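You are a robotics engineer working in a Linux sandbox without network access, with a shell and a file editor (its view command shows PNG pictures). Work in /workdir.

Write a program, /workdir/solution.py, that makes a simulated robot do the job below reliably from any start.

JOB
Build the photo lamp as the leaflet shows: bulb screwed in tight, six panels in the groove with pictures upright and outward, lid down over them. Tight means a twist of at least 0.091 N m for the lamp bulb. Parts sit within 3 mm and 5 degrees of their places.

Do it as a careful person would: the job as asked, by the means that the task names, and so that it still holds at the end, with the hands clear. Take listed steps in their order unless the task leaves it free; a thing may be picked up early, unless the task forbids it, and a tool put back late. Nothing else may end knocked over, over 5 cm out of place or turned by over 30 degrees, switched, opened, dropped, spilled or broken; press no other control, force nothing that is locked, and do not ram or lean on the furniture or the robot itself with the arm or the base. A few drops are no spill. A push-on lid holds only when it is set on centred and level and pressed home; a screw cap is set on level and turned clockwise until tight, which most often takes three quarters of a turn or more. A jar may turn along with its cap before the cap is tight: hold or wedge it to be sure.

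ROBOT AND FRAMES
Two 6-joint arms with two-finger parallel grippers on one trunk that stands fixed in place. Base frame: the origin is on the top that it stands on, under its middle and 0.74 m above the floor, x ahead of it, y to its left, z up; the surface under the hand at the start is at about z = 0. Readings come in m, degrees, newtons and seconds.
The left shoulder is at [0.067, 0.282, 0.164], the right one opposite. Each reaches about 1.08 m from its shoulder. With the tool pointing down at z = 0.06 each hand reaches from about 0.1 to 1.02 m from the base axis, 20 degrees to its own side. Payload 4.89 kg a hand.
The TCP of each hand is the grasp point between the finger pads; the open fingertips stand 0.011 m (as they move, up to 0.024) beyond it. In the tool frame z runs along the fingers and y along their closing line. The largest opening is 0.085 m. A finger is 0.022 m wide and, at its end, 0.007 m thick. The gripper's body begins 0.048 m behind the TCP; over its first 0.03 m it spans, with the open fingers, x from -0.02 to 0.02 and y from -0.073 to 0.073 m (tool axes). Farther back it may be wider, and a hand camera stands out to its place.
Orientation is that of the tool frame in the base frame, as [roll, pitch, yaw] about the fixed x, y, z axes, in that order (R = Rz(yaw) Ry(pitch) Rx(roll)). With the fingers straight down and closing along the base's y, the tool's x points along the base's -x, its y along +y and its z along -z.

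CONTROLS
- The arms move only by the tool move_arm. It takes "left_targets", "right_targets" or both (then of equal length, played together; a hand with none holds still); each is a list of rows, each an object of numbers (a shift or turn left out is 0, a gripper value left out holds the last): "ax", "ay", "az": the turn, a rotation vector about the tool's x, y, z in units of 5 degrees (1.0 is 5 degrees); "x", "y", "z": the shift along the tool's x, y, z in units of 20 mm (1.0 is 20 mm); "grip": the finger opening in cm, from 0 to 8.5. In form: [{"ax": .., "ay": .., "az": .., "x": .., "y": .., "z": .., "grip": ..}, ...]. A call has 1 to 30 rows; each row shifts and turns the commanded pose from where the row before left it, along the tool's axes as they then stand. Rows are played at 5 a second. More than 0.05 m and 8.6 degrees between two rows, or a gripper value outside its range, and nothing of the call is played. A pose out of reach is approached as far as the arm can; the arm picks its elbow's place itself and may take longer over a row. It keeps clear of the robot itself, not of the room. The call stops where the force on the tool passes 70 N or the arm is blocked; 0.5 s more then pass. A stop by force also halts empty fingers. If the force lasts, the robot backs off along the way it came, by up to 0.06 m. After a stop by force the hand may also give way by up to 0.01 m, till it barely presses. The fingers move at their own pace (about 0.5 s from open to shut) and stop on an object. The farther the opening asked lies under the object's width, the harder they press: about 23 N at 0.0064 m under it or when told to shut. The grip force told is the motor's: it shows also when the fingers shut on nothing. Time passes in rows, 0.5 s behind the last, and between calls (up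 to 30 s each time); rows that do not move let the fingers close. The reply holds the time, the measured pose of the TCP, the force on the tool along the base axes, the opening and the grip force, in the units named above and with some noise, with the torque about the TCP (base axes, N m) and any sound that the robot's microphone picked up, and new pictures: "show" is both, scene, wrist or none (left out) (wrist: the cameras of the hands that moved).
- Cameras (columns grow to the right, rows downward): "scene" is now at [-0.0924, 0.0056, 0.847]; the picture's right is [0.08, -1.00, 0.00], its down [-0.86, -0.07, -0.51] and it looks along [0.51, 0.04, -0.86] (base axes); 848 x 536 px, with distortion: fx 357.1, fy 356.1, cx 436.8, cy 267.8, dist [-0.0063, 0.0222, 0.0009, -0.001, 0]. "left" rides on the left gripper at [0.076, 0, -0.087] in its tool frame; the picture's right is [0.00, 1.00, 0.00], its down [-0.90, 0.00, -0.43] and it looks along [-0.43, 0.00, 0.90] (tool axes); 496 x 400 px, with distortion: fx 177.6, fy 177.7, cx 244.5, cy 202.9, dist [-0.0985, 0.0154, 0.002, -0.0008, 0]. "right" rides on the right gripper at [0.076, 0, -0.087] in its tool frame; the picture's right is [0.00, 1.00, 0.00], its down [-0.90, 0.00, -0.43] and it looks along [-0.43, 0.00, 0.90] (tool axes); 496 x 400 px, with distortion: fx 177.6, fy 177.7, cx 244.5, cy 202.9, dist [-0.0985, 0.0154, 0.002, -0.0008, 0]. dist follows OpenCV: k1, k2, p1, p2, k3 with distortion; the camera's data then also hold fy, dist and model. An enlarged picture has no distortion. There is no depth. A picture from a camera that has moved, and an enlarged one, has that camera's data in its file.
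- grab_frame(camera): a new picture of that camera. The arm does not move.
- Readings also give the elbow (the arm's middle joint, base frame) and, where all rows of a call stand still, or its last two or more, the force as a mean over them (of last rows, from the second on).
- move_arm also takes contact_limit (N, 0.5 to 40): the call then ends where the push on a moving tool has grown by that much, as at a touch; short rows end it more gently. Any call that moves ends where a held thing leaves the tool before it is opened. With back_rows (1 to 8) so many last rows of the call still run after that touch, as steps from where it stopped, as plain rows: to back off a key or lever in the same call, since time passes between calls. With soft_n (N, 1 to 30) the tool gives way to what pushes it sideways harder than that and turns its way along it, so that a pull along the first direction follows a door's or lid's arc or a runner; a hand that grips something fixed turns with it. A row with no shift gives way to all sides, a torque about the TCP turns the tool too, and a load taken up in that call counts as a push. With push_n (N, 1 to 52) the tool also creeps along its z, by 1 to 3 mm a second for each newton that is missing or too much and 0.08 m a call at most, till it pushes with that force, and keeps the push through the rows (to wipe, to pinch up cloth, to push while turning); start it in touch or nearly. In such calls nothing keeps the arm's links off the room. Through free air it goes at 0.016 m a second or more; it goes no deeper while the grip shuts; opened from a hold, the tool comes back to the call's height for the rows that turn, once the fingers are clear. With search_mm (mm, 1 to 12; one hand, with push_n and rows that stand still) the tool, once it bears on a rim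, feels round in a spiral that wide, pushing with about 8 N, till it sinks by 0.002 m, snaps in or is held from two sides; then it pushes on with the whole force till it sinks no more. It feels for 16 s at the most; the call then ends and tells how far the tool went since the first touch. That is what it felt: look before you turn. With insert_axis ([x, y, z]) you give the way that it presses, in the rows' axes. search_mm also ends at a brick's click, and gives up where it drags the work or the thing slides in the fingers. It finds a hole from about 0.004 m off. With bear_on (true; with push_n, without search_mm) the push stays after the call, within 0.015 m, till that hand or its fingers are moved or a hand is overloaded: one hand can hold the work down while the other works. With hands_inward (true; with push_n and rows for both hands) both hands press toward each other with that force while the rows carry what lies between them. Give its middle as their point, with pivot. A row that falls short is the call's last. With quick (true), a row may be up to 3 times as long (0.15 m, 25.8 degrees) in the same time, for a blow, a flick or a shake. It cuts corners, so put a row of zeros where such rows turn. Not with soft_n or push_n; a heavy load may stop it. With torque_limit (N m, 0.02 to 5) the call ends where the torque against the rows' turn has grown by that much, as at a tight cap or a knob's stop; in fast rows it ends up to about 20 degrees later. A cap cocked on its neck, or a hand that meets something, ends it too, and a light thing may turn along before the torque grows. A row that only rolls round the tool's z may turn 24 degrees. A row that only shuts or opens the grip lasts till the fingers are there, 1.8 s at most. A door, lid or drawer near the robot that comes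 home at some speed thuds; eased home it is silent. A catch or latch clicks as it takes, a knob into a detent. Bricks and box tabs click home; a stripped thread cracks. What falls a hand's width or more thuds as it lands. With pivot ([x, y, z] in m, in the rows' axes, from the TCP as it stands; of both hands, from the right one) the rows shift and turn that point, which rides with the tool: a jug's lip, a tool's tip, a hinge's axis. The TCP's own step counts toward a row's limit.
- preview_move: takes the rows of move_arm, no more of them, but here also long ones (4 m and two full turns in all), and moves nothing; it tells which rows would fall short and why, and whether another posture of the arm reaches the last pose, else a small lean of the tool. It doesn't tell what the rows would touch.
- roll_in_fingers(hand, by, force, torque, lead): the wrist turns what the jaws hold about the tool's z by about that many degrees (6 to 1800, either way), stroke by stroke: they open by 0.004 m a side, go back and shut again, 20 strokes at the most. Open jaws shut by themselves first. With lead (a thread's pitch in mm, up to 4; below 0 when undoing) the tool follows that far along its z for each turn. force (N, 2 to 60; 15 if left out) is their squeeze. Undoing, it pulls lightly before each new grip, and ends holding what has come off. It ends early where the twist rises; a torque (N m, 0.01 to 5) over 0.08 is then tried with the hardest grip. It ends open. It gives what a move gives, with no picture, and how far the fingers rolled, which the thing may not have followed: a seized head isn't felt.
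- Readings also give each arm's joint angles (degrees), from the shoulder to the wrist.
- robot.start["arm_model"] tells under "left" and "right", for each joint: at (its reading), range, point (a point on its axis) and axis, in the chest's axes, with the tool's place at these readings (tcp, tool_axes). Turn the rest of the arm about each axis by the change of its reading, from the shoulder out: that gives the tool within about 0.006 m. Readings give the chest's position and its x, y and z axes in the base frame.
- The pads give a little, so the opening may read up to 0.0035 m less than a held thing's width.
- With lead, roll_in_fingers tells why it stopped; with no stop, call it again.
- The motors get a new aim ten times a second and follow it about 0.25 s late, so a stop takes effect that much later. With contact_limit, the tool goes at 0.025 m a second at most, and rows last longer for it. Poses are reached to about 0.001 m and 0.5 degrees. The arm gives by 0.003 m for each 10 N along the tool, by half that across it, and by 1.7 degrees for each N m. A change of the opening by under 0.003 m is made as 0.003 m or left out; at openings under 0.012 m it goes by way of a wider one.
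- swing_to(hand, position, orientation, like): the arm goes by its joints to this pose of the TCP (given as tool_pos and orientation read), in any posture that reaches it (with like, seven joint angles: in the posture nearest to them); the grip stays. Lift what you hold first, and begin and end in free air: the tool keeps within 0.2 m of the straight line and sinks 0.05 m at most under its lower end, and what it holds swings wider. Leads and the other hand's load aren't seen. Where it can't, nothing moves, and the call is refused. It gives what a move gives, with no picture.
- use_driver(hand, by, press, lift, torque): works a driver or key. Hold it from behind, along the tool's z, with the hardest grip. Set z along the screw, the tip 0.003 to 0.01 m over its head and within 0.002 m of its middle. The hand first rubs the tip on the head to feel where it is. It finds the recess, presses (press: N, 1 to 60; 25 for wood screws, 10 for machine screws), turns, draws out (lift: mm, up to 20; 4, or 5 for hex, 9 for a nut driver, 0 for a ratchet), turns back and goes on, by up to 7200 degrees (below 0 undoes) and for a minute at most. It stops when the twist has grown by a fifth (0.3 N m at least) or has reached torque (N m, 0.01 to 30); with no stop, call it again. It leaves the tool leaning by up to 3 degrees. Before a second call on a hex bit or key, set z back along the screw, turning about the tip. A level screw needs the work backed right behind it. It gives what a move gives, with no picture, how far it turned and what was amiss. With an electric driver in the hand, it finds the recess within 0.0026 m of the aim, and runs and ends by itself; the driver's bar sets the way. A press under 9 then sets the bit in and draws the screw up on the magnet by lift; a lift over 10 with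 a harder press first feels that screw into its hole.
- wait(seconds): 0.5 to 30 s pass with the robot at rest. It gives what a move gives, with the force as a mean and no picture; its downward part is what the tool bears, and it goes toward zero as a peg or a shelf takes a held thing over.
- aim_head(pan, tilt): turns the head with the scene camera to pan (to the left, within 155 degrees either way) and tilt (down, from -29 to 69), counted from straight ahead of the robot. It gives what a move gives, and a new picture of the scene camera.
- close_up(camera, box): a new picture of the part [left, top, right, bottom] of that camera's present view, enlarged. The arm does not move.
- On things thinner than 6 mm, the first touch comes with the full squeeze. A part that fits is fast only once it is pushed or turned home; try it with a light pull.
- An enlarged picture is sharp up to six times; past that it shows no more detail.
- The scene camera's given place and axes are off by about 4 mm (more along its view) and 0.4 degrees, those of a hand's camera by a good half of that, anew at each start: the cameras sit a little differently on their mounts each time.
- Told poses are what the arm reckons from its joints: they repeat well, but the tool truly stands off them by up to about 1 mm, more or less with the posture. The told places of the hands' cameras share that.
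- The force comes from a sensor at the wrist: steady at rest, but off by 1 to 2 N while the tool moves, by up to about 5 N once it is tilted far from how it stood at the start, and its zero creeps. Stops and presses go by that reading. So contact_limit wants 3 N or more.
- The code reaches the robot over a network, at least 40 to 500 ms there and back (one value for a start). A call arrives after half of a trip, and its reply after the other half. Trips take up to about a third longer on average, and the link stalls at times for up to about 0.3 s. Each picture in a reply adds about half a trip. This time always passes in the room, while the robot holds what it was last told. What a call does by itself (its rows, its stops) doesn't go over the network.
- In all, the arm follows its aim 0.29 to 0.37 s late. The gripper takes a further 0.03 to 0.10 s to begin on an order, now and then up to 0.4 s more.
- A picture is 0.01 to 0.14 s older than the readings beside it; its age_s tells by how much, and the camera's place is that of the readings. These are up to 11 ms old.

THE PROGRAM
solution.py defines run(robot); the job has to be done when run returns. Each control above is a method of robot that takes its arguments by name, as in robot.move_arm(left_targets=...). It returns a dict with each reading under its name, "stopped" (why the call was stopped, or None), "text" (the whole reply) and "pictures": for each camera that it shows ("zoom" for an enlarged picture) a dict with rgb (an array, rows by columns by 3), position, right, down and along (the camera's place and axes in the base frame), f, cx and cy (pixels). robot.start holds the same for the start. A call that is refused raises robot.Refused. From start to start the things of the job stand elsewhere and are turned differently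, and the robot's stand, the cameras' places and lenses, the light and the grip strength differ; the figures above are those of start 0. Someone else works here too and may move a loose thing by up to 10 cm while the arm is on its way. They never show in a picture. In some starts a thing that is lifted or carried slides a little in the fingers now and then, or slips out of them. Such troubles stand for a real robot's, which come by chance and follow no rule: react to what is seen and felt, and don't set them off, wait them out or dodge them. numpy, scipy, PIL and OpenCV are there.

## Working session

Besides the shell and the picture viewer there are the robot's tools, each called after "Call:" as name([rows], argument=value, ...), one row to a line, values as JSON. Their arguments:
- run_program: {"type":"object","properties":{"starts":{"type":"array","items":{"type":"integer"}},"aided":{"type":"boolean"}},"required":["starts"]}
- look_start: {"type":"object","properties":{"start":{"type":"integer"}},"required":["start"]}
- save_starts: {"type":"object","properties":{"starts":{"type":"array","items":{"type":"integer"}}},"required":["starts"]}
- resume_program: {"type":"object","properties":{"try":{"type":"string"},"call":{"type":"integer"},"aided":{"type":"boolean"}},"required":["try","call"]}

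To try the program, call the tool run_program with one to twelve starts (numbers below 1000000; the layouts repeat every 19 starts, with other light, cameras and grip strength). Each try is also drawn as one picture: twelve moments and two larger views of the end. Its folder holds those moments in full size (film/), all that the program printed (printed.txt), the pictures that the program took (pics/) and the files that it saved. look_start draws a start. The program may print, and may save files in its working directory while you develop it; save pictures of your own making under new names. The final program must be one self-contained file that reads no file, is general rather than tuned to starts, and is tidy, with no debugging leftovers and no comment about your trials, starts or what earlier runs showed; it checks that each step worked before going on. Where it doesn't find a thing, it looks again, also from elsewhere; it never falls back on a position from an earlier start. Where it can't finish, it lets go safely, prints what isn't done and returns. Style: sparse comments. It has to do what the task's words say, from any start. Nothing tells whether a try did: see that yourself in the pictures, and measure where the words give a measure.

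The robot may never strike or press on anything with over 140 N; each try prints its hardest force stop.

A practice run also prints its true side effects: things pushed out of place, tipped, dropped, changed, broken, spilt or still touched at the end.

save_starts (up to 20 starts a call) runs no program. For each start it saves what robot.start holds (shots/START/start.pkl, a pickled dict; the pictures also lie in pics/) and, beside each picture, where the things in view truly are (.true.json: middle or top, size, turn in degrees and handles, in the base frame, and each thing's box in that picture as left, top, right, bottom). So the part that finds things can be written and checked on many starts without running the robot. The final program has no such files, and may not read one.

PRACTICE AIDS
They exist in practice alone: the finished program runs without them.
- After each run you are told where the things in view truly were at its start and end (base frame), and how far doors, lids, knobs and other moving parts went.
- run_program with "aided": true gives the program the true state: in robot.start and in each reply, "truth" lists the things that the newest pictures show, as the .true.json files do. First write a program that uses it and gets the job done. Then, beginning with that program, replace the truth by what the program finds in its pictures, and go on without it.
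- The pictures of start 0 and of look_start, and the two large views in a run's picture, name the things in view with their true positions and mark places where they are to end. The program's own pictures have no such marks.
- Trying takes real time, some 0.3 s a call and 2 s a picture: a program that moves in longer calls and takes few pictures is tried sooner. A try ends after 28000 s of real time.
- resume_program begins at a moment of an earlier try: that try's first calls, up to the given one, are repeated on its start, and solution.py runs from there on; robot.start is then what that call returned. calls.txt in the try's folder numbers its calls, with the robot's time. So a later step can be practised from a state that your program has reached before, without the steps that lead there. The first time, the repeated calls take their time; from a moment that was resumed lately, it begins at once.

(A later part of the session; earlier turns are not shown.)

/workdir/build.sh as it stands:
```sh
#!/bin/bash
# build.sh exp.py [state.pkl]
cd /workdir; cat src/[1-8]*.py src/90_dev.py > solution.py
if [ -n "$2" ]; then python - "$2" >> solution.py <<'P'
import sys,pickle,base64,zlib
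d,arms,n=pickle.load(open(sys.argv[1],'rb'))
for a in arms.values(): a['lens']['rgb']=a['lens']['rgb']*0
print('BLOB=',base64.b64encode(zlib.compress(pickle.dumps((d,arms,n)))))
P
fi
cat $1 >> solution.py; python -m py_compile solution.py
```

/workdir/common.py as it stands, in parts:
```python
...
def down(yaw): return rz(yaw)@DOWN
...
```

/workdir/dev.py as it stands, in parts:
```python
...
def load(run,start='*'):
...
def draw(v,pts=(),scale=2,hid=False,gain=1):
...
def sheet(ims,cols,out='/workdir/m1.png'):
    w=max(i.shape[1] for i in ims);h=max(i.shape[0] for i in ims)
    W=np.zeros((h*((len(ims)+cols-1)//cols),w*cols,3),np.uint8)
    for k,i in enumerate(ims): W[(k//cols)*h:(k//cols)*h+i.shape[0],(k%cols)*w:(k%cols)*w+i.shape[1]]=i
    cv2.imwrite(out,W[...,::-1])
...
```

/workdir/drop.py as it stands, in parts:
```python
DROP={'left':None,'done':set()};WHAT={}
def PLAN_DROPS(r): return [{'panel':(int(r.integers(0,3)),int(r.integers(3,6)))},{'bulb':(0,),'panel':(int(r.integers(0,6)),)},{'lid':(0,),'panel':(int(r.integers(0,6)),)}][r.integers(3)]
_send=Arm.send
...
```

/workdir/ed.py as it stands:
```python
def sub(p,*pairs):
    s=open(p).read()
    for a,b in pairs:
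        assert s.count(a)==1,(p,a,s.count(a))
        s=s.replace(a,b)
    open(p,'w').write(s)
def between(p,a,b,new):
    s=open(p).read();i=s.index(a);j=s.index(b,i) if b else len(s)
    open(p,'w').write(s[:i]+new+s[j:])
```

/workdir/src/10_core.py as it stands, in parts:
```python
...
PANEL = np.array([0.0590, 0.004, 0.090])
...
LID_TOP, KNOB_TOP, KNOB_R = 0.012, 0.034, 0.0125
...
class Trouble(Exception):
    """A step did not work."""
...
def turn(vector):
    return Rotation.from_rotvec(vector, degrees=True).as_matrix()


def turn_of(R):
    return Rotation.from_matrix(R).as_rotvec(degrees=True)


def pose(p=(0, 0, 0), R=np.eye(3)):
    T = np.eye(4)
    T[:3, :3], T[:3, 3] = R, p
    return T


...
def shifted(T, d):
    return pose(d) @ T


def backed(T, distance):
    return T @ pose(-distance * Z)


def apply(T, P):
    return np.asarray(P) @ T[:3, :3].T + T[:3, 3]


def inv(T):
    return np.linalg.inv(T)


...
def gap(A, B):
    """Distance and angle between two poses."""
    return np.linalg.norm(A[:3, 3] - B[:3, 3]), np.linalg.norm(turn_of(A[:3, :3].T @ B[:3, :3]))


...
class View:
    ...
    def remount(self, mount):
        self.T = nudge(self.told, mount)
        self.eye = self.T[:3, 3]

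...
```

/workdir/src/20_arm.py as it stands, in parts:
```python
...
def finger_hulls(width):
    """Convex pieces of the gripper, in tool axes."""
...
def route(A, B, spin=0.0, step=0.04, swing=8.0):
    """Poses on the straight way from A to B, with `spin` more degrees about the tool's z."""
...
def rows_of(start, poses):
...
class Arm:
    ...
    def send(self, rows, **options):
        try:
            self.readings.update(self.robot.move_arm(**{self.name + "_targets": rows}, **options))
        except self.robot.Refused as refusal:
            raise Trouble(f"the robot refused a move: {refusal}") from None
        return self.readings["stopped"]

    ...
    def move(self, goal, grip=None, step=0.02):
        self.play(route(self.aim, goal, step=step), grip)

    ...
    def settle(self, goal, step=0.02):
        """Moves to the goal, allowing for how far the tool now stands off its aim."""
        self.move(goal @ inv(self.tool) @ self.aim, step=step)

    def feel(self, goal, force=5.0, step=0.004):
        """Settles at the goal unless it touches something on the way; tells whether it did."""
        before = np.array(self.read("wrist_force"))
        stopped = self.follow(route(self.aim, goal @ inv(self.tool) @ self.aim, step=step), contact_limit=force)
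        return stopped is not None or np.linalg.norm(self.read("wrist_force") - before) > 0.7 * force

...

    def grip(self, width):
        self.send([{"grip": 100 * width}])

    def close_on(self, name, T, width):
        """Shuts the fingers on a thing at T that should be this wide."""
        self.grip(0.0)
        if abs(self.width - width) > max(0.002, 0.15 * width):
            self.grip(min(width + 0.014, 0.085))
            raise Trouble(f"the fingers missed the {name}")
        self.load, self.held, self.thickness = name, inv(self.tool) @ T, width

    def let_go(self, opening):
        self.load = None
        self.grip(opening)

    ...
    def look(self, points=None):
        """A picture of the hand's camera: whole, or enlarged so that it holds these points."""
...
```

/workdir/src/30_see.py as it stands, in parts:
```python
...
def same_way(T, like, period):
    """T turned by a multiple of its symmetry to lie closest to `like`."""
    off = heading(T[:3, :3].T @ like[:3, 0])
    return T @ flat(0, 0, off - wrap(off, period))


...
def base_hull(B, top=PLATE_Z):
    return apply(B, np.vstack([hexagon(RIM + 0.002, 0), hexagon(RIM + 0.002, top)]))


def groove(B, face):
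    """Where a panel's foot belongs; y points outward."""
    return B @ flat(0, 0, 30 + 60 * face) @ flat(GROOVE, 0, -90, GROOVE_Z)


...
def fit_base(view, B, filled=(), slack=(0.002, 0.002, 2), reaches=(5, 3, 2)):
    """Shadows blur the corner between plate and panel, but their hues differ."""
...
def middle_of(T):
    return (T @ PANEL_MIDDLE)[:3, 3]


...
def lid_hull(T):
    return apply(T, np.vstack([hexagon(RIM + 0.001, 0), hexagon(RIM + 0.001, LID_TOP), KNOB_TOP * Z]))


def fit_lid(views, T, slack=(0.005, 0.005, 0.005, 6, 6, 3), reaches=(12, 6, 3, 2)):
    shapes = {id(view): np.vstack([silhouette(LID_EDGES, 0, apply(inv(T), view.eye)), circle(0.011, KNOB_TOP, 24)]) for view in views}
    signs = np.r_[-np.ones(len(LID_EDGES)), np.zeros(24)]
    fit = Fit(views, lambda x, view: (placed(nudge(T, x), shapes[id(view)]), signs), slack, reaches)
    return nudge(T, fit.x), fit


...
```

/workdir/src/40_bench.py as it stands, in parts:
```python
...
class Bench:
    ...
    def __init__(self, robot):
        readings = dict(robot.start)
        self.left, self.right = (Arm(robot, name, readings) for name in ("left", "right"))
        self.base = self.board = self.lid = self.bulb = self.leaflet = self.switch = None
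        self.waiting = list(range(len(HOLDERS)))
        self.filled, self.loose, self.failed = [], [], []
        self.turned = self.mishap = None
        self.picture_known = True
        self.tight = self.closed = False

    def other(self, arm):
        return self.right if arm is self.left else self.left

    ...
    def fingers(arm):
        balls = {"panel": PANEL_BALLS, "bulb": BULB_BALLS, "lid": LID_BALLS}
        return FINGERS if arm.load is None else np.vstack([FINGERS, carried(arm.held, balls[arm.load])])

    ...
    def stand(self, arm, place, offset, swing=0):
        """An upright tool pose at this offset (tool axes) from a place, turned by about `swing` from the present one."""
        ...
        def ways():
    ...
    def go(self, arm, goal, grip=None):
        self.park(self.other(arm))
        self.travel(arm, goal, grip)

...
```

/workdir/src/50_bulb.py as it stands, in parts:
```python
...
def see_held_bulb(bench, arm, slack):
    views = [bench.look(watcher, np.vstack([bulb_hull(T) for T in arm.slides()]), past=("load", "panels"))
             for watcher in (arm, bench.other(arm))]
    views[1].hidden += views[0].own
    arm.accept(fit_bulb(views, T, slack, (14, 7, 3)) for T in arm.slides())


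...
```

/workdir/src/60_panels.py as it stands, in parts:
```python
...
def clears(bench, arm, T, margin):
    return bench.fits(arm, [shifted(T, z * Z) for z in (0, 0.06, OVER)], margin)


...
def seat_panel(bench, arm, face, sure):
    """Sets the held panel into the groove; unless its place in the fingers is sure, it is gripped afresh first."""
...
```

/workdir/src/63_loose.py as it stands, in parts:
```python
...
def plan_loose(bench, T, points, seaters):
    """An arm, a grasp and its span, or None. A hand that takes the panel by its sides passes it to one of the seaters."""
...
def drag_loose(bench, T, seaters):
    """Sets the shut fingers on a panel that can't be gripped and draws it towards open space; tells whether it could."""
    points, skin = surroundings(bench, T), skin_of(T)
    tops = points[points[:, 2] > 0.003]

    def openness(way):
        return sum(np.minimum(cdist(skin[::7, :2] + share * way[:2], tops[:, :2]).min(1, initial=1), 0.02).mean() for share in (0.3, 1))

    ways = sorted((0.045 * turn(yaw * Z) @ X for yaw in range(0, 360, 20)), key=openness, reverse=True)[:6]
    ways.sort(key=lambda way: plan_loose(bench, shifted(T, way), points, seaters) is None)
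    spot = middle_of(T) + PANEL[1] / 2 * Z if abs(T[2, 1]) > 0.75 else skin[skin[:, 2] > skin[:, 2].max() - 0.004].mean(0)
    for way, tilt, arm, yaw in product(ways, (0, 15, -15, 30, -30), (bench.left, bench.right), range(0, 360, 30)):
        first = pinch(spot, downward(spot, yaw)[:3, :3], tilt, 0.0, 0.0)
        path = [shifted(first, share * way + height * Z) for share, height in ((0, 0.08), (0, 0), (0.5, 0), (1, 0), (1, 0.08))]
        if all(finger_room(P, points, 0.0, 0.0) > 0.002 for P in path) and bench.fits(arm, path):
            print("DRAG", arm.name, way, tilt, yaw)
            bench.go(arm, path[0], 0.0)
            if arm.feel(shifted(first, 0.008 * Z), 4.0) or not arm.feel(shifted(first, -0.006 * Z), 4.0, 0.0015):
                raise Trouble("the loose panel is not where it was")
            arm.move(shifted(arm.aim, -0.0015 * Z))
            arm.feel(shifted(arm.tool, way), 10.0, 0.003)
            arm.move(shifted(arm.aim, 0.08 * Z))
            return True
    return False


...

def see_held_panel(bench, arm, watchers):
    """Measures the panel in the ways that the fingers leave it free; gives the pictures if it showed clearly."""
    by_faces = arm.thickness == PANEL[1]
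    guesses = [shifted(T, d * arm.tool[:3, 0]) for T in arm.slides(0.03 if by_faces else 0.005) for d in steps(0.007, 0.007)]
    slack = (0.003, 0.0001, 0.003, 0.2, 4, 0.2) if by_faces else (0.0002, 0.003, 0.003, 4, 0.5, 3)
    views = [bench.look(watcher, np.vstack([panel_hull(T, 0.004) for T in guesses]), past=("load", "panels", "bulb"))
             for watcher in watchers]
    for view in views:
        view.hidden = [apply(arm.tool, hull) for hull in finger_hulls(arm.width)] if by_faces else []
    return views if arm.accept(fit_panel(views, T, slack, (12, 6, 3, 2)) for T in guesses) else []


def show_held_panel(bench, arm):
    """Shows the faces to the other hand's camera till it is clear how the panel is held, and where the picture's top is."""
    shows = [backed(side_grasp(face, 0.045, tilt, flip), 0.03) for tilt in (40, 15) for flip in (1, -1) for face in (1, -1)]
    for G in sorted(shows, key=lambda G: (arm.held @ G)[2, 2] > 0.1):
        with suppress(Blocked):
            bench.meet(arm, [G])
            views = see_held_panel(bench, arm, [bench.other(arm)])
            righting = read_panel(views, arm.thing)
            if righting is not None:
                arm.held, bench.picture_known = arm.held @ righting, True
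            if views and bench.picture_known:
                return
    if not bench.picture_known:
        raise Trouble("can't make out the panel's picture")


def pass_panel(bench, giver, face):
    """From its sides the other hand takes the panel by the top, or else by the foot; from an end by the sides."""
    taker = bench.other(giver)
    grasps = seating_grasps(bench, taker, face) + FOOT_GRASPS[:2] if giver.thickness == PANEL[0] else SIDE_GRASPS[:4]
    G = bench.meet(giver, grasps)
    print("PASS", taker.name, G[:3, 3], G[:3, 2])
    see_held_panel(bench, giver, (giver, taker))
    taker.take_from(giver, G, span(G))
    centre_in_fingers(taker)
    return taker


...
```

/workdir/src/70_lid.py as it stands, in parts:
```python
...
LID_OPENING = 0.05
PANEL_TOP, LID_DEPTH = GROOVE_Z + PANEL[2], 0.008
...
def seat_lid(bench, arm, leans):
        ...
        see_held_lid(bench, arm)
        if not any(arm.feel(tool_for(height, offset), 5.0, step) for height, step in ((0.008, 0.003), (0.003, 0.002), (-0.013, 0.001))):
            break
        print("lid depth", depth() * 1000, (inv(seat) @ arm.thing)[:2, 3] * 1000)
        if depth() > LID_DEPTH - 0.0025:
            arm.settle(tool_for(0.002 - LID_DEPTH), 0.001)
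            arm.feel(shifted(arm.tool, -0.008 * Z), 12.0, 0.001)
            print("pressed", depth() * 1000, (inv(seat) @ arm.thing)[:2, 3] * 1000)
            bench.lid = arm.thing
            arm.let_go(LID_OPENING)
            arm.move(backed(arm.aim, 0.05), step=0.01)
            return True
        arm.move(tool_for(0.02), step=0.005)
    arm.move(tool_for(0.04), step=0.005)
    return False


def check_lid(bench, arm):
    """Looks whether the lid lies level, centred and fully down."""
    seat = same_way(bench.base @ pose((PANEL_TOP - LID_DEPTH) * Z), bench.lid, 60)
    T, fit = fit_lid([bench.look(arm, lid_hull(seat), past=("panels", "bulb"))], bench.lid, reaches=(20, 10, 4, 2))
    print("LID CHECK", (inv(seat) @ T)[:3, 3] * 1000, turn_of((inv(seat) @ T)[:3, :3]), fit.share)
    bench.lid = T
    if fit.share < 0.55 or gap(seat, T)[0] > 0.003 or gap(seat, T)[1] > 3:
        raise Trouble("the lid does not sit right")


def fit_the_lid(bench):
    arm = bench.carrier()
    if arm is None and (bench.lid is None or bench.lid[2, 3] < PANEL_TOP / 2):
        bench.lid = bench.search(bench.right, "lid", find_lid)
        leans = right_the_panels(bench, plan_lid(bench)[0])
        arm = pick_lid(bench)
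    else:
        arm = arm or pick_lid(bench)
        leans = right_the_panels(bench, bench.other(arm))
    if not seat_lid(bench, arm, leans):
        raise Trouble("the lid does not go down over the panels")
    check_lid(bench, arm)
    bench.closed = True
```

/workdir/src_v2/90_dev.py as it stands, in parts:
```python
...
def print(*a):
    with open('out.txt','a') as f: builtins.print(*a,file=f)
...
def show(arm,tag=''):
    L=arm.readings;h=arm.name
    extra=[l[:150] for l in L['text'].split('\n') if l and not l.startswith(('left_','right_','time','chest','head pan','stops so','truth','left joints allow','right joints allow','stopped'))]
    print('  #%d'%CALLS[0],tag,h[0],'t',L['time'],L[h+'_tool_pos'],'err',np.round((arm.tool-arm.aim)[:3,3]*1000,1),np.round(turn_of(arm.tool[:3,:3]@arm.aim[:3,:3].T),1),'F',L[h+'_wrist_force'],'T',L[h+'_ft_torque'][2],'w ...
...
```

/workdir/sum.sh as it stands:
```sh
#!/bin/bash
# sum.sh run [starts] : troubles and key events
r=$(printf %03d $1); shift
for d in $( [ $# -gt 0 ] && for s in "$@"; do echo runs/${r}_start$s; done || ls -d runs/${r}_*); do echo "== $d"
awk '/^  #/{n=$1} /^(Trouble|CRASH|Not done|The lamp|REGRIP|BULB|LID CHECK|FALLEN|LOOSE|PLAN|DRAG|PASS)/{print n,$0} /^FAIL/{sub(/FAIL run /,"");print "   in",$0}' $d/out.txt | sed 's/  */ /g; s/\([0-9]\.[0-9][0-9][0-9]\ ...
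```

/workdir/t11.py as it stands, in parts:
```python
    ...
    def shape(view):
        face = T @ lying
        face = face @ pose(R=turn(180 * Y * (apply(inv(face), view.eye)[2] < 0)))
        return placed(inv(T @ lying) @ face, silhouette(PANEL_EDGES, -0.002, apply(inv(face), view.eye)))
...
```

```bash
cd /workdir; cat > t14.py <<'E'
from dev import *
V=load(29,47)
ims=[draw(V[i],scale=1,hid=False) for i in (66,67,68,69,71)]
V=load(29,44)
ims+=[draw(V[i],scale=1,hid=False) for i in (61,62,63)]
ims=[cv2.resize(i,(390,int(390*i.shape[0]/i.shape[1]))) for i in ims]
sheet(ims,4)
E
python t14.py
```

```text
(no output)
```

View /workdir/m1.png

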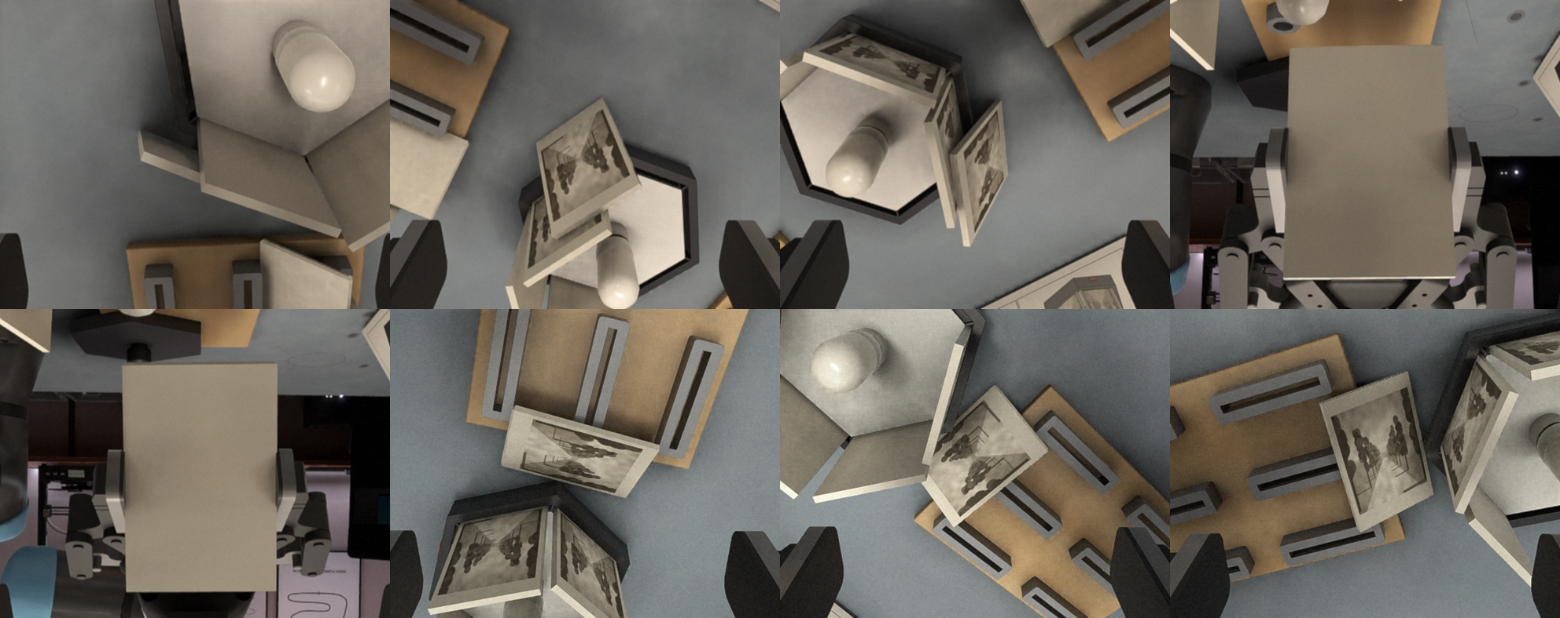

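```bash
cd /workdir; python - <<'E'
from ed import *
sub('src/20_arm.py',('''    def grip(self, width):''','''    def wipe(self, way):
        """Moves sideways while it presses lightly along the fingers."""
        self.send([{}] * 5 + rows_of(self.aim, route(self.aim, shifted(self.aim, way), step=0.003)), push_n=6, soft_n=9)
        self.aim = self.tool

    def grip(self, width):'''))
sub('src/63_loose.py',('''            arm.move(shifted(arm.aim, -0.0015 * Z))
            arm.feel(shifted(arm.tool, way), 10.0, 0.003)
''','''            arm.wipe(way)
            show(arm, "wiped")
'''),
('''    ways = sorted((0.045 * turn(yaw * Z) @ X for yaw in range(0, 360, 20)), key=openness, reverse=True)[:6]
    ways.sort(key=lambda way: plan_loose(bench, shifted(T, way), points, seaters) is None)
''','''    ways = sorted((0.045 * turn(yaw * Z) @ X for yaw in range(0, 360, 20)), key=openness, reverse=True)[:8]
    ways.sort(key=lambda way: (sum(np.linalg.norm(middle_of(T) + way - aim) < 0.02 for aim in bench.drags),
                               plan_loose(bench, shifted(T, way), points, seaters) is None))
'''),
('''            bench.go(arm, path[0], 0.0)
''','''            bench.drags.append(middle_of(T) + way)
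            bench.go(arm, path[0], 0.0)
'''),
('''def see_held_panel(bench, arm, watchers):''','''def see_held_panel(bench, arm):'''),
('''             for watcher in watchers]
    for view in views:
        view.hidden = [apply(arm.tool, hull) for hull in finger_hulls(arm.width)] if by_faces else []
''','''             for watcher in (arm, bench.other(arm))]
    views[1].hidden = views[0].own if by_faces else []
'''),
('see_held_panel(bench, arm, [bench.other(arm)])','see_held_panel(bench, arm)'),('see_held_panel(bench, giver, (giver, taker))','see_held_panel(bench, giver)'),
('''    if not bench.picture_known:
        raise Trouble("can't make out the panel's picture")
''',''),
('''    show_held_panel(bench, arm)
    for _ in range(5):
        if arm.thickness == PANEL[1] and arm.held[2, 2] < 0 and clears(bench, arm, groove(bench.base, face) @ inv(arm.held), 0.002):
            return seat_panel(bench, arm, face, False)
        arm = pass_panel(bench, arm, face)
    raise Trouble("can't get hold of the panel by its top")
''','''    for passes in range(6):
        if not (passes and bench.picture_known):
            show_held_panel(bench, arm)
        by_top = bench.picture_known and arm.thickness == PANEL[1] and arm.held[2, 2] < 0
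        if by_top and clears(bench, arm, groove(bench.base, face) @ inv(arm.held), 0.002):
            return seat_panel(bench, arm, face, False)
        arm = pass_panel(bench, arm, face)
    raise Trouble("can't get hold of the panel by its top")
'''))
sub('src/40_bench.py',('self.filled, self.loose, self.failed = [], [], []','self.filled, self.loose, self.failed, self.drags = [], [], [], []'))
E
cat runs/029_start42/printed.txt | head; ls runs/029_start42 | grep -v state; for s in 38 40 42 46 48; do echo $s; grep -E "^(LEANS|lid depth|pressed|LID CHECK|held lid)" runs/029_start$s/out.txt | tail -7 | sed 's/  */ /g; s/\([0-9]\.[0-9]\{4\}\)[0-9]*/\1/g' | cut -c1-140; done
```

```text
calls.txt
film
film.png
out.txt
pics
printed.txt
solution.py
views.pkl
38
LEANS right [-0.5 0. 1.6 0.3 -0.4 1.5] [0.3 0.7 0.8 0.8 0.6 0.5] [0.2303 0.0123]
LEANS right [-0.4 0. 1.4 0.2 -0.3 1.6] [0.8 0.8 0.8 0.5 0.5 0.6] [0.23 0.0124]
held lid [-0.0472 -0.1063 -0.8235] [-0.0824 -0.2285 0.0112] 0.8536 70
held lid [-0.0101 -0.1447 0.0337] [ 0.1293 0.1569 -0.0272] 0.8170 67
lid depth 7.1463 [0.6177 0.0215]
pressed 7.2482 [-0.3975 0.4747]
LID CHECK [-0.0206 0.2671 1.2645] [-0.0477 -0.1067 0.2109] 0.8173
40
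LEANS right [-0.4 -0.5 2. 1.7 -0.1 -0.3] [0.4 0.3 0.6 0.4 0.3 0.6] [ 0.2906 -0.1332]
LEANS right [-0.6 -0.5 2.4 2.5 0.6 -0.3] [0.8 0.8 0.6 0.4 0.2 0.6] [ 0.2909 -0.1332]
held lid [ 0.0256 -0.3701 -0.5656] [ 0.0083 -0.2906 -0.0647] 0.8285 58
held lid [-0.138 0.0365 -0.1497] [-0.0146 0.2639 0.0414] 0.9428 66
lid depth 7.3671 [-1.2479 0.3329]
pressed 7.3870 [0.2214 0.2937]
LID CHECK [0.3017 0.3361 1.1794] [0.1637 0.0464 0.1448] 1.0
42
LEANS right [-0.6 -0.5 0.1 -0.4 -0.1 -0.5] [0.4 0.6 0.7 0.7 0.4 0.3] [ 0.2847 -0.036 ]
LEANS right [ 0.1 0. -0.1 -1.1 -0.5 -0.4] [0.8 0.8 0.7 0.4 0.5 0.7] [ 0.2831 -0.0354]
held lid [ 0.204 -0.7409 -0.413 ] [-0.2258 -0.6083 0.0003] 0.8658 71
held lid [-0.2817 -0.0185 0.0937] [ 0.0867 -0.0546 -0.247 ] 0.6746 56
lid depth 7.1609 [0.0542 0.5108]
pressed 7.4543 [ 0.6472 -0.0886]
LID CHECK [0.1374 0.2224 0.9505] [ 2.1864 -1.1802 0.1064] 0.5700
46
LEANS right [ 0. -0.1 -0.2 1.1 -0.6 -0.4] [0.1 0.1 0.2 0.2 0.1 0.1] [ 0.3352 -0.1334]
LEANS right [-0.4 -0.2 0. 1.3 -0.6 -0.7] [0.1 0.1 0.1 0.1 0.2 0.3] [ 0.3364 -0.1336]
held lid [ 0.2861 -0.0289 -1.031 ] [-0.0238 -0.2648 0.2108] 0.9014 64
held lid [-0.0922 0.1193 0.0254] [0.019 0.3538 0.0444] 0.8450 60
lid depth 7.9909 [-0.2624 -0.3472]
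pressed 8.1903 [ 0.916 -0.0999]
LID CHECK [0.6407 0.1721 0.2943] [ 0.0415 0.0783 -0.1977] 0.9803
48
LEANS right [-0.7 -2. 1.7 0.2 -1.9 -0.1] [0.9 0.8 0.7 0.5 0.6 0.7] [ 0.2559 -0.0849]
LEANS right [ 0.1 -1.3 1.7 -0.5 -2.5 0. ] [0.8 0.9 1. 0.8 0.5 0.5] [ 0.2557 -0.085 ]
held lid [ 1.3397 -1.3592 -0.5484] [-2.3372 -4.0602 -0.4233] 0.7727 68
held lid [ 2.1844 -1.1355 -0.7459] [-1.6106 -3.9799 -4.4017] 0.7411 63
lid depth 7.3743 [-0.5011 1.2686]
pressed 7.4936 [0.6718 0.427 ]
LID CHECK [1.0072 0.7218 0.804 ] [0.2172 0.1116 0.0976] 0.7663
```

```bash
cd /workdir; python - <<'E'
from ed import *
sub('src/70_lid.py',('''            bench.lid = arm.thing
            arm.let_go(LID_OPENING)
            arm.move(backed(arm.aim, 0.05), step=0.01)
            return True
''','''            return True
'''),('''    check_lid(bench, arm)
    bench.closed = True
''','''    centre_lid(bench, arm)
    bench.closed = True
'''))
between('src/70_lid.py','def check_lid','def fit_the_lid','''def check_lid(bench, arm):
    """Measures the lid against the base in the same pictures: it has to lie level and fully down. Gives its offset."""
    seat, views = same_way(bench.base @ pose((PANEL_TOP - LID_DEPTH) * Z), bench.lid, 60), []
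    for swing in (0, 120, 120):
        with suppress(Blocked):
            bench.go(arm, bench.stand(arm, bench.base[:3, 3], [0.055, 0, -0.19], swing), 0.085)
            view = bench.look(arm, base_hull(bench.base, 0.13))
            view.hidden.append(lid_hull(bench.lid))
            B, fit = fit_base(view, bench.base, bench.filled)
            print("under lid", (B - bench.base)[:2, 3] * 1000, fit.share, fit.count)
            if fit.share > 0.5:
                view.told = bench.base @ inv(B) @ view.told
                view.remount(arm.mount)
            view.hidden = []
            views.append(view)
    bench.lid, fit = fit_lid(views, bench.lid, reaches=(10, 4, 2))
    off = (bench.lid - seat)[:3, 3]
    print("LID CHECK", off * 1000, turn_of((inv(seat) @ bench.lid)[:3, :3]), fit.share)
    if fit.share < 0.5 or abs(off[2]) > 0.0028 or gap(seat, bench.lid)[1] > 4:
        raise Trouble("the lid does not sit right")
    return off * [1, 1, 0]


def centre_lid(bench, arm):
    """The panels let the lid sway a little, so it is shifted by its knob till it stays over the base."""
    for allowed in (0.0012, 0.0015, 0.002, 0.0025, 0.0028):
        bench.lid, grasp = arm.thing, arm.tool
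        arm.let_go(LID_OPENING)
        arm.move(backed(arm.aim, 0.05), step=0.01)
        off = check_lid(bench, arm)
        if np.linalg.norm(off) < allowed:
            return
        bench.go(arm, backed(grasp, 0.05), LID_OPENING)
        arm.settle(backed(grasp, 0.025))
        if arm.feel(grasp) and gap(arm.tool, grasp)[0] > 0.004:
            raise Trouble("something is in the way of the fingers at the lid")
        arm.close_on("lid", bench.lid, 2 * KNOB_R)
        arm.settle(shifted(grasp, -off), 0.0005)
    raise Trouble("the lid does not stay centred")


''')
sub('drop.py',("[r.integers(3)]","[r.choice([0,2,2])]"))
E
./build.sh drop.py
```

```text
(no output)
```

Call:
run_program(starts=[44,47,49,50,52,53,55,56])

```text
start 44: the program ran to its end; ended at 1587 s after 761 calls; force stops 1, the hardest at 70 N; side effects: none; picture: runs/030_start44/film.png
truly, at the start (base frame, m): photo lamp base middle [0.29, -0.003, 0.02], turned -88.0 degrees; photo panel middle [0.242, 0.25, 0.054], turned -88.0 degrees; photo panel middle [0.295, 0.252, 0.054], turned -88.0 degrees; photo panel middle [0.352, 0.253, 0.054], turned -88.0 degrees; photo panel middle [0.246, 0.15, 0.054], turned -88.0 degrees; photo panel middle [0.298, 0.152, 0.054], turned -88.0 degrees; photo panel middle [0.356, 0.153, 0.054], turned -88.0 degrees; photo lamp lid middle [0.243, -0.309, 0.024], turned -123.0 degrees; lamp bulb middle [0.285, -0.189, 0.022], turned -112.0 degrees; photo lamp leaflet middle [0.578, -0.022, 0.133], turned -96.0 degrees; folded cleaning cloth middle [0.94, 0.41, 0.13], turned 180.0 degrees; lid board middle [0.314, -0.233, 0.012], turned -96.0 degrees
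truly, at the end (base frame, m): photo lamp base middle [0.283, 0.002, 0.02], turned -86.0 degrees; photo panel middle [0.228, -0.002, 0.057], turned -86.0 degrees; photo panel middle [0.339, 0.006, 0.057], turned 94.0 degrees; photo panel middle [0.259, -0.049, 0.057], turned -26.0 degrees; photo panel middle [0.315, -0.045, 0.057], turned 34.0 degrees; photo panel middle [0.308, 0.052, 0.057], turned 154.0 degrees; photo panel middle [0.252, 0.048, 0.057], turned -146.0 degrees; photo lamp lid middle [0.284, 0.001, 0.111], turned -146.0 degrees; lamp bulb middle [0.283, 0.002, 0.06], turned 110.0 degrees

start 47: the program ran to its end; ended at 1275 s after 653 calls; force stops 0; side effects: none; picture: runs/030_start47/film.png
truly, at the start (base frame, m): photo lamp base middle [0.269, -0.092, 0.02], turned 41.0 degrees; photo panel middle [0.227, 0.183, 0.054], turned -87.0 degrees; photo panel middle [0.28, 0.186, 0.054], turned -87.0 degrees; photo panel middle [0.337, 0.189, 0.054], turned -87.0 degrees; photo panel middle [0.233, 0.083, 0.054], turned -87.0 degrees; photo panel middle [0.286, 0.086, 0.054], turned -87.0 degrees; photo panel middle [0.343, 0.09, 0.054], turned -87.0 degrees; photo lamp lid middle [0.243, -0.397, 0.026], turned 151.0 degrees; lamp bulb middle [0.328, -0.255, 0.022], turned -88.0 degrees; photo lamp leaflet middle [0.56, -0.178, 0.133], turned -86.0 degrees; panel board middle [0.283, 0.136, 0.012], turned -87.0 degrees; folded cleaning cloth middle [0.94, 0.31, 0.13], turned 180.0 degrees
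truly, at the end (base frame, m): photo lamp base middle [0.267, -0.094, 0.02], turned 42.0 degrees; photo panel middle [0.305, -0.135, 0.057], turned 42.0 degrees; photo panel middle [0.322, -0.083, 0.057], turned 102.0 degrees; photo panel middle [0.284, -0.04, 0.057], turned 162.0 degrees; photo panel middle [0.229, -0.052, 0.057], turned -138.0 degrees; photo panel middle [0.249, -0.147, 0.057], turned -18.0 degrees; photo panel middle [0.213, -0.106, 0.057], turned -78.0 degrees; photo lamp lid middle [0.268, -0.093, 0.111], turned 163.0 degrees; lamp bulb middle [0.267, -0.094, 0.06], turned 99.0 degrees; photo lamp leaflet middle [0.56, -0.178, 0.133], turned -86.0 degrees

start 49: the program ran to its end; ended at 792 s after 422 calls; force stops 0; side effects: none; picture: runs/030_start49/film.png
truly, at the start (base frame, m): photo lamp base middle [0.325, -0.096, 0.02], turned 172.0 degrees; photo panel middle [0.238, 0.16, 0.054], turned -86.0 degrees; photo panel middle [0.291, 0.164, 0.054], turned -86.0 degrees; photo panel middle [0.348, 0.168, 0.054], turned -86.0 degrees; photo panel middle [0.246, 0.06, 0.054], turned -86.0 degrees; photo panel middle [0.299, 0.064, 0.054], turned -86.0 degrees; photo panel middle [0.356, 0.068, 0.054], turned -86.0 degrees; photo lamp lid middle [0.254, -0.403, 0.026], turned -97.0 degrees; lamp bulb middle [0.332, -0.225, 0.022], turned -108.0 degrees; photo lamp leaflet middle [0.579, -0.135, 0.133], turned -101.0 degrees; folded cleaning cloth middle [0.94, 0.31, 0.13], turned 180.0 degrees; panel board middle [0.295, 0.114, 0.012], turned -86.0 degrees; lid board middle [0.281, -0.311, 0.012], turned -91.0 degrees
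truly, at the end (base frame, m): photo lamp base middle [0.324, -0.096, 0.02], turned 172.0 degrees; photo panel middle [0.317, -0.152, 0.057], turned -8.0 degrees; photo panel middle [0.369, -0.13, 0.057], turned 52.0 degrees; photo panel middle [0.377, -0.075, 0.057], turned 112.0 degrees; photo panel middle [0.273, -0.118, 0.057], turned -68.0 degrees; photo panel middle [0.28, -0.062, 0.057], turned -128.0 degrees; photo panel middle [0.332, -0.041, 0.057], turned 172.0 degrees; photo lamp lid middle [0.325, -0.097, 0.111], turned -8.0 degrees; lamp bulb middle [0.324, -0.096, 0.06], turned 133.0 degrees; photo lamp leaflet middle [0.579, -0.135, 0.133], turned -101.0 degrees

start 50: the program ran to its end; ended at 1530 s after 672 calls; force stops 0; side effects: none; picture: runs/030_start50/film.png
truly, at the start (base frame, m): photo lamp base middle [0.318, -0.009, 0.02], turned -17.0 degrees; photo panel middle [0.24, 0.277, 0.054], turned -94.0 degrees; photo panel middle [0.293, 0.273, 0.054], turned -94.0 degrees; photo panel middle [0.35, 0.269, 0.054], turned -94.0 degrees; photo panel middle [0.233, 0.177, 0.054], turned -94.0 degrees; photo panel middle [0.286, 0.173, 0.054], turned -94.0 degrees; photo panel middle [0.343, 0.169, 0.054], turned -94.0 degrees; photo lamp lid middle [0.345, -0.327, 0.024], turned 83.0 degrees; lamp bulb middle [0.297, -0.212, 0.022], turned -64.0 degrees; photo lamp leaflet middle [0.551, -0.058, 0.133], turned -91.0 degrees; folded cleaning cloth middle [0.94, 0.41, 0.13], turned 180.0 degrees; lid board middle [0.29, -0.22, 0.012], turned -90.0 degrees
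truly, at the end (base frame, m): photo lamp base middle [0.319, -0.008, 0.02], turned -16.0 degrees; photo panel middle [0.304, -0.062, 0.057], turned -16.0 degrees; photo panel middle [0.374, 0.005, 0.057], turned 104.0 degrees; photo panel middle [0.358, -0.048, 0.057], turned 44.0 degrees; photo panel middle [0.335, 0.046, 0.057], turned 164.0 degrees; photo panel middle [0.28, 0.032, 0.057], turned -136.0 degrees; photo panel middle [0.265, -0.022, 0.057], turned -76.0 degrees; photo lamp lid middle [0.319, -0.008, 0.111], turned 104.0 degrees; lamp bulb middle [0.319, -0.008, 0.06], turned 119.0 degrees; photo lamp leaflet middle [0.551, -0.058, 0.133], turned -91.0 degrees

start 52: the program ran to its end; ended at 2732 s after 1276 calls; force stops 0; side effects: none; picture: runs/030_start52/film.png
truly, at the start (base frame, m): photo lamp base middle [0.255, -0.124, 0.02], turned 167.0 degrees; photo panel middle [0.174, 0.128, 0.054], turned -91.0 degrees; photo panel middle [0.226, 0.127, 0.054], turned -91.0 degrees; photo panel middle [0.284, 0.127, 0.054], turned -91.0 degrees; photo panel middle [0.173, 0.028, 0.054], turned -91.0 degrees; photo panel middle [0.226, 0.027, 0.054], turned -91.0 degrees; photo panel middle [0.283, 0.027, 0.054], turned -91.0 degrees; photo lamp lid middle [0.246, -0.471, 0.026], turned -22.0 degrees; lamp bulb middle [0.271, -0.266, 0.022], turned 129.0 degrees; photo lamp leaflet middle [0.521, -0.165, 0.133], turned -97.0 degrees; folded cleaning cloth middle [0.89, 0.26, 0.13], turned 180.0 degrees; panel board middle [0.226, 0.077, 0.012], turned -91.0 degrees
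truly, at the end (base frame, m): photo lamp base middle [0.255, -0.125, 0.02], turned 166.0 degrees; photo panel middle [0.242, -0.177, 0.057], turned -14.0 degrees; photo panel middle [0.201, -0.14, 0.057], turned -74.0 degrees; photo panel middle [0.296, -0.163, 0.057], turned 46.0 degrees; photo panel middle [0.225, 0.003, 0.054], turned -89.0 degrees; photo panel middle [0.236, 0.027, 0.054], turned -89.0 degrees; photo panel middle [0.216, -0.088, 0.057], turned -134.0 degrees; photo lamp lid middle [0.246, -0.472, 0.026], turned -22.0 degrees; lamp bulb middle [0.255, -0.125, 0.06], turned 95.0 degrees; photo lamp leaflet middle [0.521, -0.165, 0.133], turned -97.0 degrees

start 53: the program ran to its end; ended at 1235 s after 647 calls; force stops 0; side effects: none; picture: runs/030_start53/film.png
truly, at the start (base frame, m): photo lamp base middle [0.274, -0.098, 0.02], turned -81.0 degrees; photo panel middle [0.233, 0.167, 0.054], turned -81.0 degrees; photo panel middle [0.285, 0.176, 0.054], turned -81.0 degrees; photo panel middle [0.342, 0.185, 0.054], turned -81.0 degrees; photo panel middle [0.249, 0.068, 0.054], turned -81.0 degrees; photo panel middle [0.301, 0.077, 0.054], turned -81.0 degrees; photo panel middle [0.358, 0.086, 0.054], turned -81.0 degrees; photo lamp lid middle [0.308, -0.405, 0.026], turned 175.0 degrees; lamp bulb middle [0.309, -0.262, 0.022], turned -117.0 degrees; photo lamp leaflet middle [0.576, -0.033, 0.133], turned -77.0 degrees; panel board middle [0.293, 0.126, 0.012], turned -81.0 degrees; lid board middle [0.283, -0.336, 0.012], turned -91.0 degrees
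truly, at the end (base frame, m): photo lamp base middle [0.274, -0.097, 0.02], turned -81.0 degrees; photo panel middle [0.33, -0.089, 0.057], turned 99.0 degrees; photo panel middle [0.295, -0.043, 0.057], turned 159.0 degrees; photo panel middle [0.239, -0.054, 0.057], turned -141.0 degrees; photo panel middle [0.309, -0.14, 0.057], turned 39.0 degrees; photo panel middle [0.253, -0.15, 0.057], turned -21.0 degrees; photo panel middle [0.219, -0.106, 0.057], turned -81.0 degrees; photo lamp lid middle [0.282, -0.111, 0.119], turned 159.0 degrees; lamp bulb middle [0.274, -0.097, 0.06], turned 79.0 degrees; photo lamp leaflet middle [0.576, -0.033, 0.133], turned -77.0 degrees

start 55: the program ran to its end; ended at 1390 s after 696 calls; force stops 0; side effects: none; picture: runs/030_start55/film.png
truly, at the start (base frame, m): photo lamp base middle [0.285, -0.041, 0.02], turned 108.0 degrees; photo panel middle [0.188, 0.218, 0.054], turned -88.0 degrees; photo panel middle [0.24, 0.22, 0.054], turned -88.0 degrees; photo panel middle [0.298, 0.222, 0.054], turned -88.0 degrees; photo panel middle [0.191, 0.118, 0.054], turned -88.0 degrees; photo panel middle [0.244, 0.12, 0.054], turned -88.0 degrees; photo panel middle [0.301, 0.122, 0.054], turned -88.0 degrees; photo lamp lid middle [0.22, -0.346, 0.026], turned -23.0 degrees; lamp bulb middle [0.296, -0.221, 0.022], turned -82.0 degrees; photo lamp leaflet middle [0.507, -0.108, 0.133], turned -85.0 degrees; folded cleaning cloth middle [0.89, 0.36, 0.13], turned 180.0 degrees; lid board middle [0.258, -0.267, 0.012], turned -89.0 degrees; panel board middle [0.242, 0.17, 0.012], turned -88.0 degrees
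truly, at the end (base frame, m): photo lamp base middle [0.283, -0.045, 0.02], turned 108.0 degrees; photo panel middle [0.23, -0.063, 0.057], turned -72.0 degrees; photo panel middle [0.272, -0.1, 0.057], turned -12.0 degrees; photo panel middle [0.325, -0.082, 0.057], turned 48.0 degrees; photo panel middle [0.241, -0.007, 0.057], turned -132.0 degrees; photo panel middle [0.295, 0.01, 0.057], turned 168.0 degrees; photo panel middle [0.337, -0.027, 0.057], turned 108.0 degrees; photo lamp lid middle [0.284, -0.045, 0.111], turned -12.0 degrees; photo lamp leaflet middle [0.507, -0.108, 0.133], turned -85.0 degrees

start 56: the program ran to its end; ended at 951 s after 485 calls; force stops 0; side effects: none; picture: runs/030_start56/film.png
truly, at the start (base frame, m): photo lamp base middle [0.327, -0.053, 0.02], turned -177.0 degrees; photo panel middle [0.228, 0.22, 0.054], turned -81.0 degrees; photo panel middle [0.28, 0.229, 0.054], turned -81.0 degrees; photo panel middle [0.337, 0.238, 0.054], turned -81.0 degrees; photo panel middle [0.244, 0.122, 0.054], turned -81.0 degrees; photo panel middle [0.296, 0.13, 0.054], turned -81.0 degrees; photo panel middle [0.353, 0.139, 0.054], turned -81.0 degrees; photo lamp lid middle [0.229, -0.353, 0.025], turned -112.0 degrees; lamp bulb middle [0.325, -0.185, 0.022], turned 174.0 degrees; photo lamp leaflet middle [0.545, -0.046, 0.133], turned -87.0 degrees; panel board middle [0.288, 0.179, 0.012], turned -81.0 degrees; lid board middle [0.284, -0.277, 0.012], turned -85.0 degrees
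truly, at the end (base frame, m): photo lamp base middle [0.324, -0.05, 0.02], turned -178.0 degrees; photo panel middle [0.327, -0.106, 0.057], turned 2.0 degrees; photo panel middle [0.374, -0.075, 0.057], turned 62.0 degrees; photo panel middle [0.372, -0.019, 0.057], turned 122.0 degrees; photo panel middle [0.277, -0.08, 0.057], turned -58.0 degrees; photo panel middle [0.274, -0.025, 0.057], turned -118.0 degrees; photo panel middle [0.321, 0.006, 0.057], turned -178.0 degrees; photo lamp lid middle [0.325, -0.05, 0.111], turned -118.0 degrees; lamp bulb middle [0.324, -0.05, 0.06], turned 129.0 degrees; photo lamp leaflet middle [0.545, -0.046, 0.133], turned -87.0 degrees
```

```bash
cd /workdir; cat > s2.sh <<'E'
#!/bin/bash
r=$1; shift; for s in "$@"; do N=100 ./sum.sh $r $s | grep -v "^in\|LOOSE\|REGRIP\|PASS\|BULB\|FALLEN plan" | sed 's/Trouble with/T/; s/slipped out of the fingers/SLIP/; s/something is in the way of the fingers/INWAY/; s/^\(#[0-9]* PLAN [a-z]* [0-9.]*\).*\] /\1 /; s/^\(#[0-9]* LID CHECK [^]]*\]\).*\] /\1 /' | cut -c1-100; done
E
chmod +x s2.sh; ./s2.sh 30 44 47 49 50 52 53 55 56
```

```text
== runs/030_start44
#138 FALLEN ('panel', 0) [0.240 0.250 0.195]
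#140 T panel 1 of 6: the panel SLIP
#163 PLAN left 0.004 False
#173 T panel 1 of 6: the panel SLIP
#233 PLAN left 0.059 False
#241 T panel 2 of 6: the fingers missed the panel
#418 DRAG left [-0.045 0. 0. ] 0 0
#442 PLAN right 0.059 True
#452 T panel 6 of 6: the fingers missed the panel
#475 PLAN right 0.059 True
#485 T panel 6 of 6: the fingers missed the panel
#507 PLAN left 0.059 True
#516 T panel 6 of 6: the fingers missed the panel
#537 PLAN right 0.059 True
#547 T panel 6 of 6: the fingers missed the panel
#570 DRAG left [-0.042 0.015 0. ] 15 0
#594 PLAN left 0.059 True
#700 FALLEN ('lid', 0) [ 0.234 -0.397 0.174]
#702 T the lid: the lid SLIP
#758 LID CHECK [ 0.844 -0.356 0.596] 0.581
#761 The lamp is built.
== runs/030_start47
#133 FALLEN ('panel', 0) [0.237 0.017 0.194]
#137 T panel 1 of 6: the panel SLIP
#285 FALLEN ('panel', 3) [0.300 0.001 0.219]
#289 T panel 4 of 6: the panel SLIP
#320 PLAN right 0.059 False
#426 PLAN right 0.059 True
#650 LID CHECK [1.052 0.326 0.418] 0.732
#653 The lamp is built.
== runs/030_start49
#206 FALLEN ('panel', 3) [ 0.280 -0.061 0.156]
#208 T panel 4 of 6: the panel SLIP
#230 PLAN right 0.059 True
#369 FALLEN ('lid', 0) [ 0.281 -0.301 0.177]
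#373 T the lid: the lid SLIP
#419 LID CHECK [ 0.764 -0.527 0.496] 0.822
#422 The lamp is built.
== runs/030_start50
#138 FALLEN ('panel', 0) [0.316 0.098 0.195]
#142 T panel 1 of 6: the panel SLIP
#163 PLAN right 0.059 True
#173 T panel 1 of 6: the fingers missed the panel
#368 FALLEN ('panel', 4) [ 0.263 -0.021 0.169 ]
#370 T panel 5 of 6: the panel SLIP
#402 PLAN left 0.004 False
#494 DRAG left [-0.045 0. 0. ] 0 300
#517 PLAN right 0.059 True
#669 LID CHECK [0.076 0.063 0.868] 0.708
#672 The lamp is built.
== runs/030_start52
#57 T the bulb: the fingers missed the bulb
#176 FALLEN ('panel', 1) [ 0.199 -0.072 0.196]
#180 T panel 2 of 6: the panel SLIP
#340 T panel 5 of 6: the fingers missed the panel
#372 T panel 5 of 6: the fingers missed the panel
#539 T panel 5 of 6: no panel can be brought to the groove
#682 T panel 5 of 6: no panel can be brought to the groove
#829 T panel 5 of 6: no panel can be brought to the groove
#977 T panel 5 of 6: no panel can be brought to the groove
#1124 T panel 5 of 6: no panel can be brought to the groove
#1269 T panel 5 of 6: no panel can be brought to the groove
#1269 Not done: panel 5 of 6, and all that follows it in the leaflet.
== runs/030_start53
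#136 T panel 1 of 6: the panel SLIP
#158 PLAN left 0.004 False
#231 FALLEN ('panel', 2) [ 0.293 -0.044 0.148]
#233 T panel 3 of 6: the panel SLIP
#255 PLAN left 0.004 False
#447 FALLEN ('lid', 0) [ 0.279 -0.137 0.175]
#451 T the lid: the lid SLIP
#523 T the lid: the lid SLIP
#543 T the lid: can't find the lid
#563 T the lid: can't find the lid
#583 T the lid: can't find the lid
#602 T the lid: can't find the lid
#621 T the lid: can't find the lid
#640 T the lid: can't find the lid
#640 Not done: the lid, and all that follows it in the leaflet.
== runs/030_start55
#164 FALLEN ('panel', 1) [ 0.243 -0.005 0.176]
#166 T panel 2 of 6: the panel SLIP
#188 PLAN left 0.004 False
#270 FALLEN ('panel', 3) [0.273 0.042 0.195]
#274 T panel 4 of 6: the panel SLIP
#296 PLAN right 0.059 True
#378 T panel 5 of 6: the panel SLIP
#401 PLAN right 0.059 False
#410 T panel 5 of 6: the fingers missed the panel
#433 PLAN right 0.059 False
#442 T panel 5 of 6: the fingers missed the panel
#465 PLAN left 0.059 False
#473 T panel 5 of 6: the fingers missed the panel
#495 PLAN left 0.059 False
#504 T panel 5 of 6: the fingers missed the panel
#526 PLAN right 0.059 False
#693 LID CHECK [0.599 0.038 1.133] 0.777
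#696 The lamp is built.
== runs/030_start56
#222 FALLEN ('panel', 4) [ 0.370 -0.019 0.187]
#226 T panel 5 of 6: the panel SLIP
#249 PLAN left 0.004 False
#432 FALLEN ('lid', 0) [ 0.261 -0.250 0.177]
#436 T the lid: the lid SLIP
#482 LID CHECK [0.825 0.483 0.776] 0.647
#485 The lamp is built.
```

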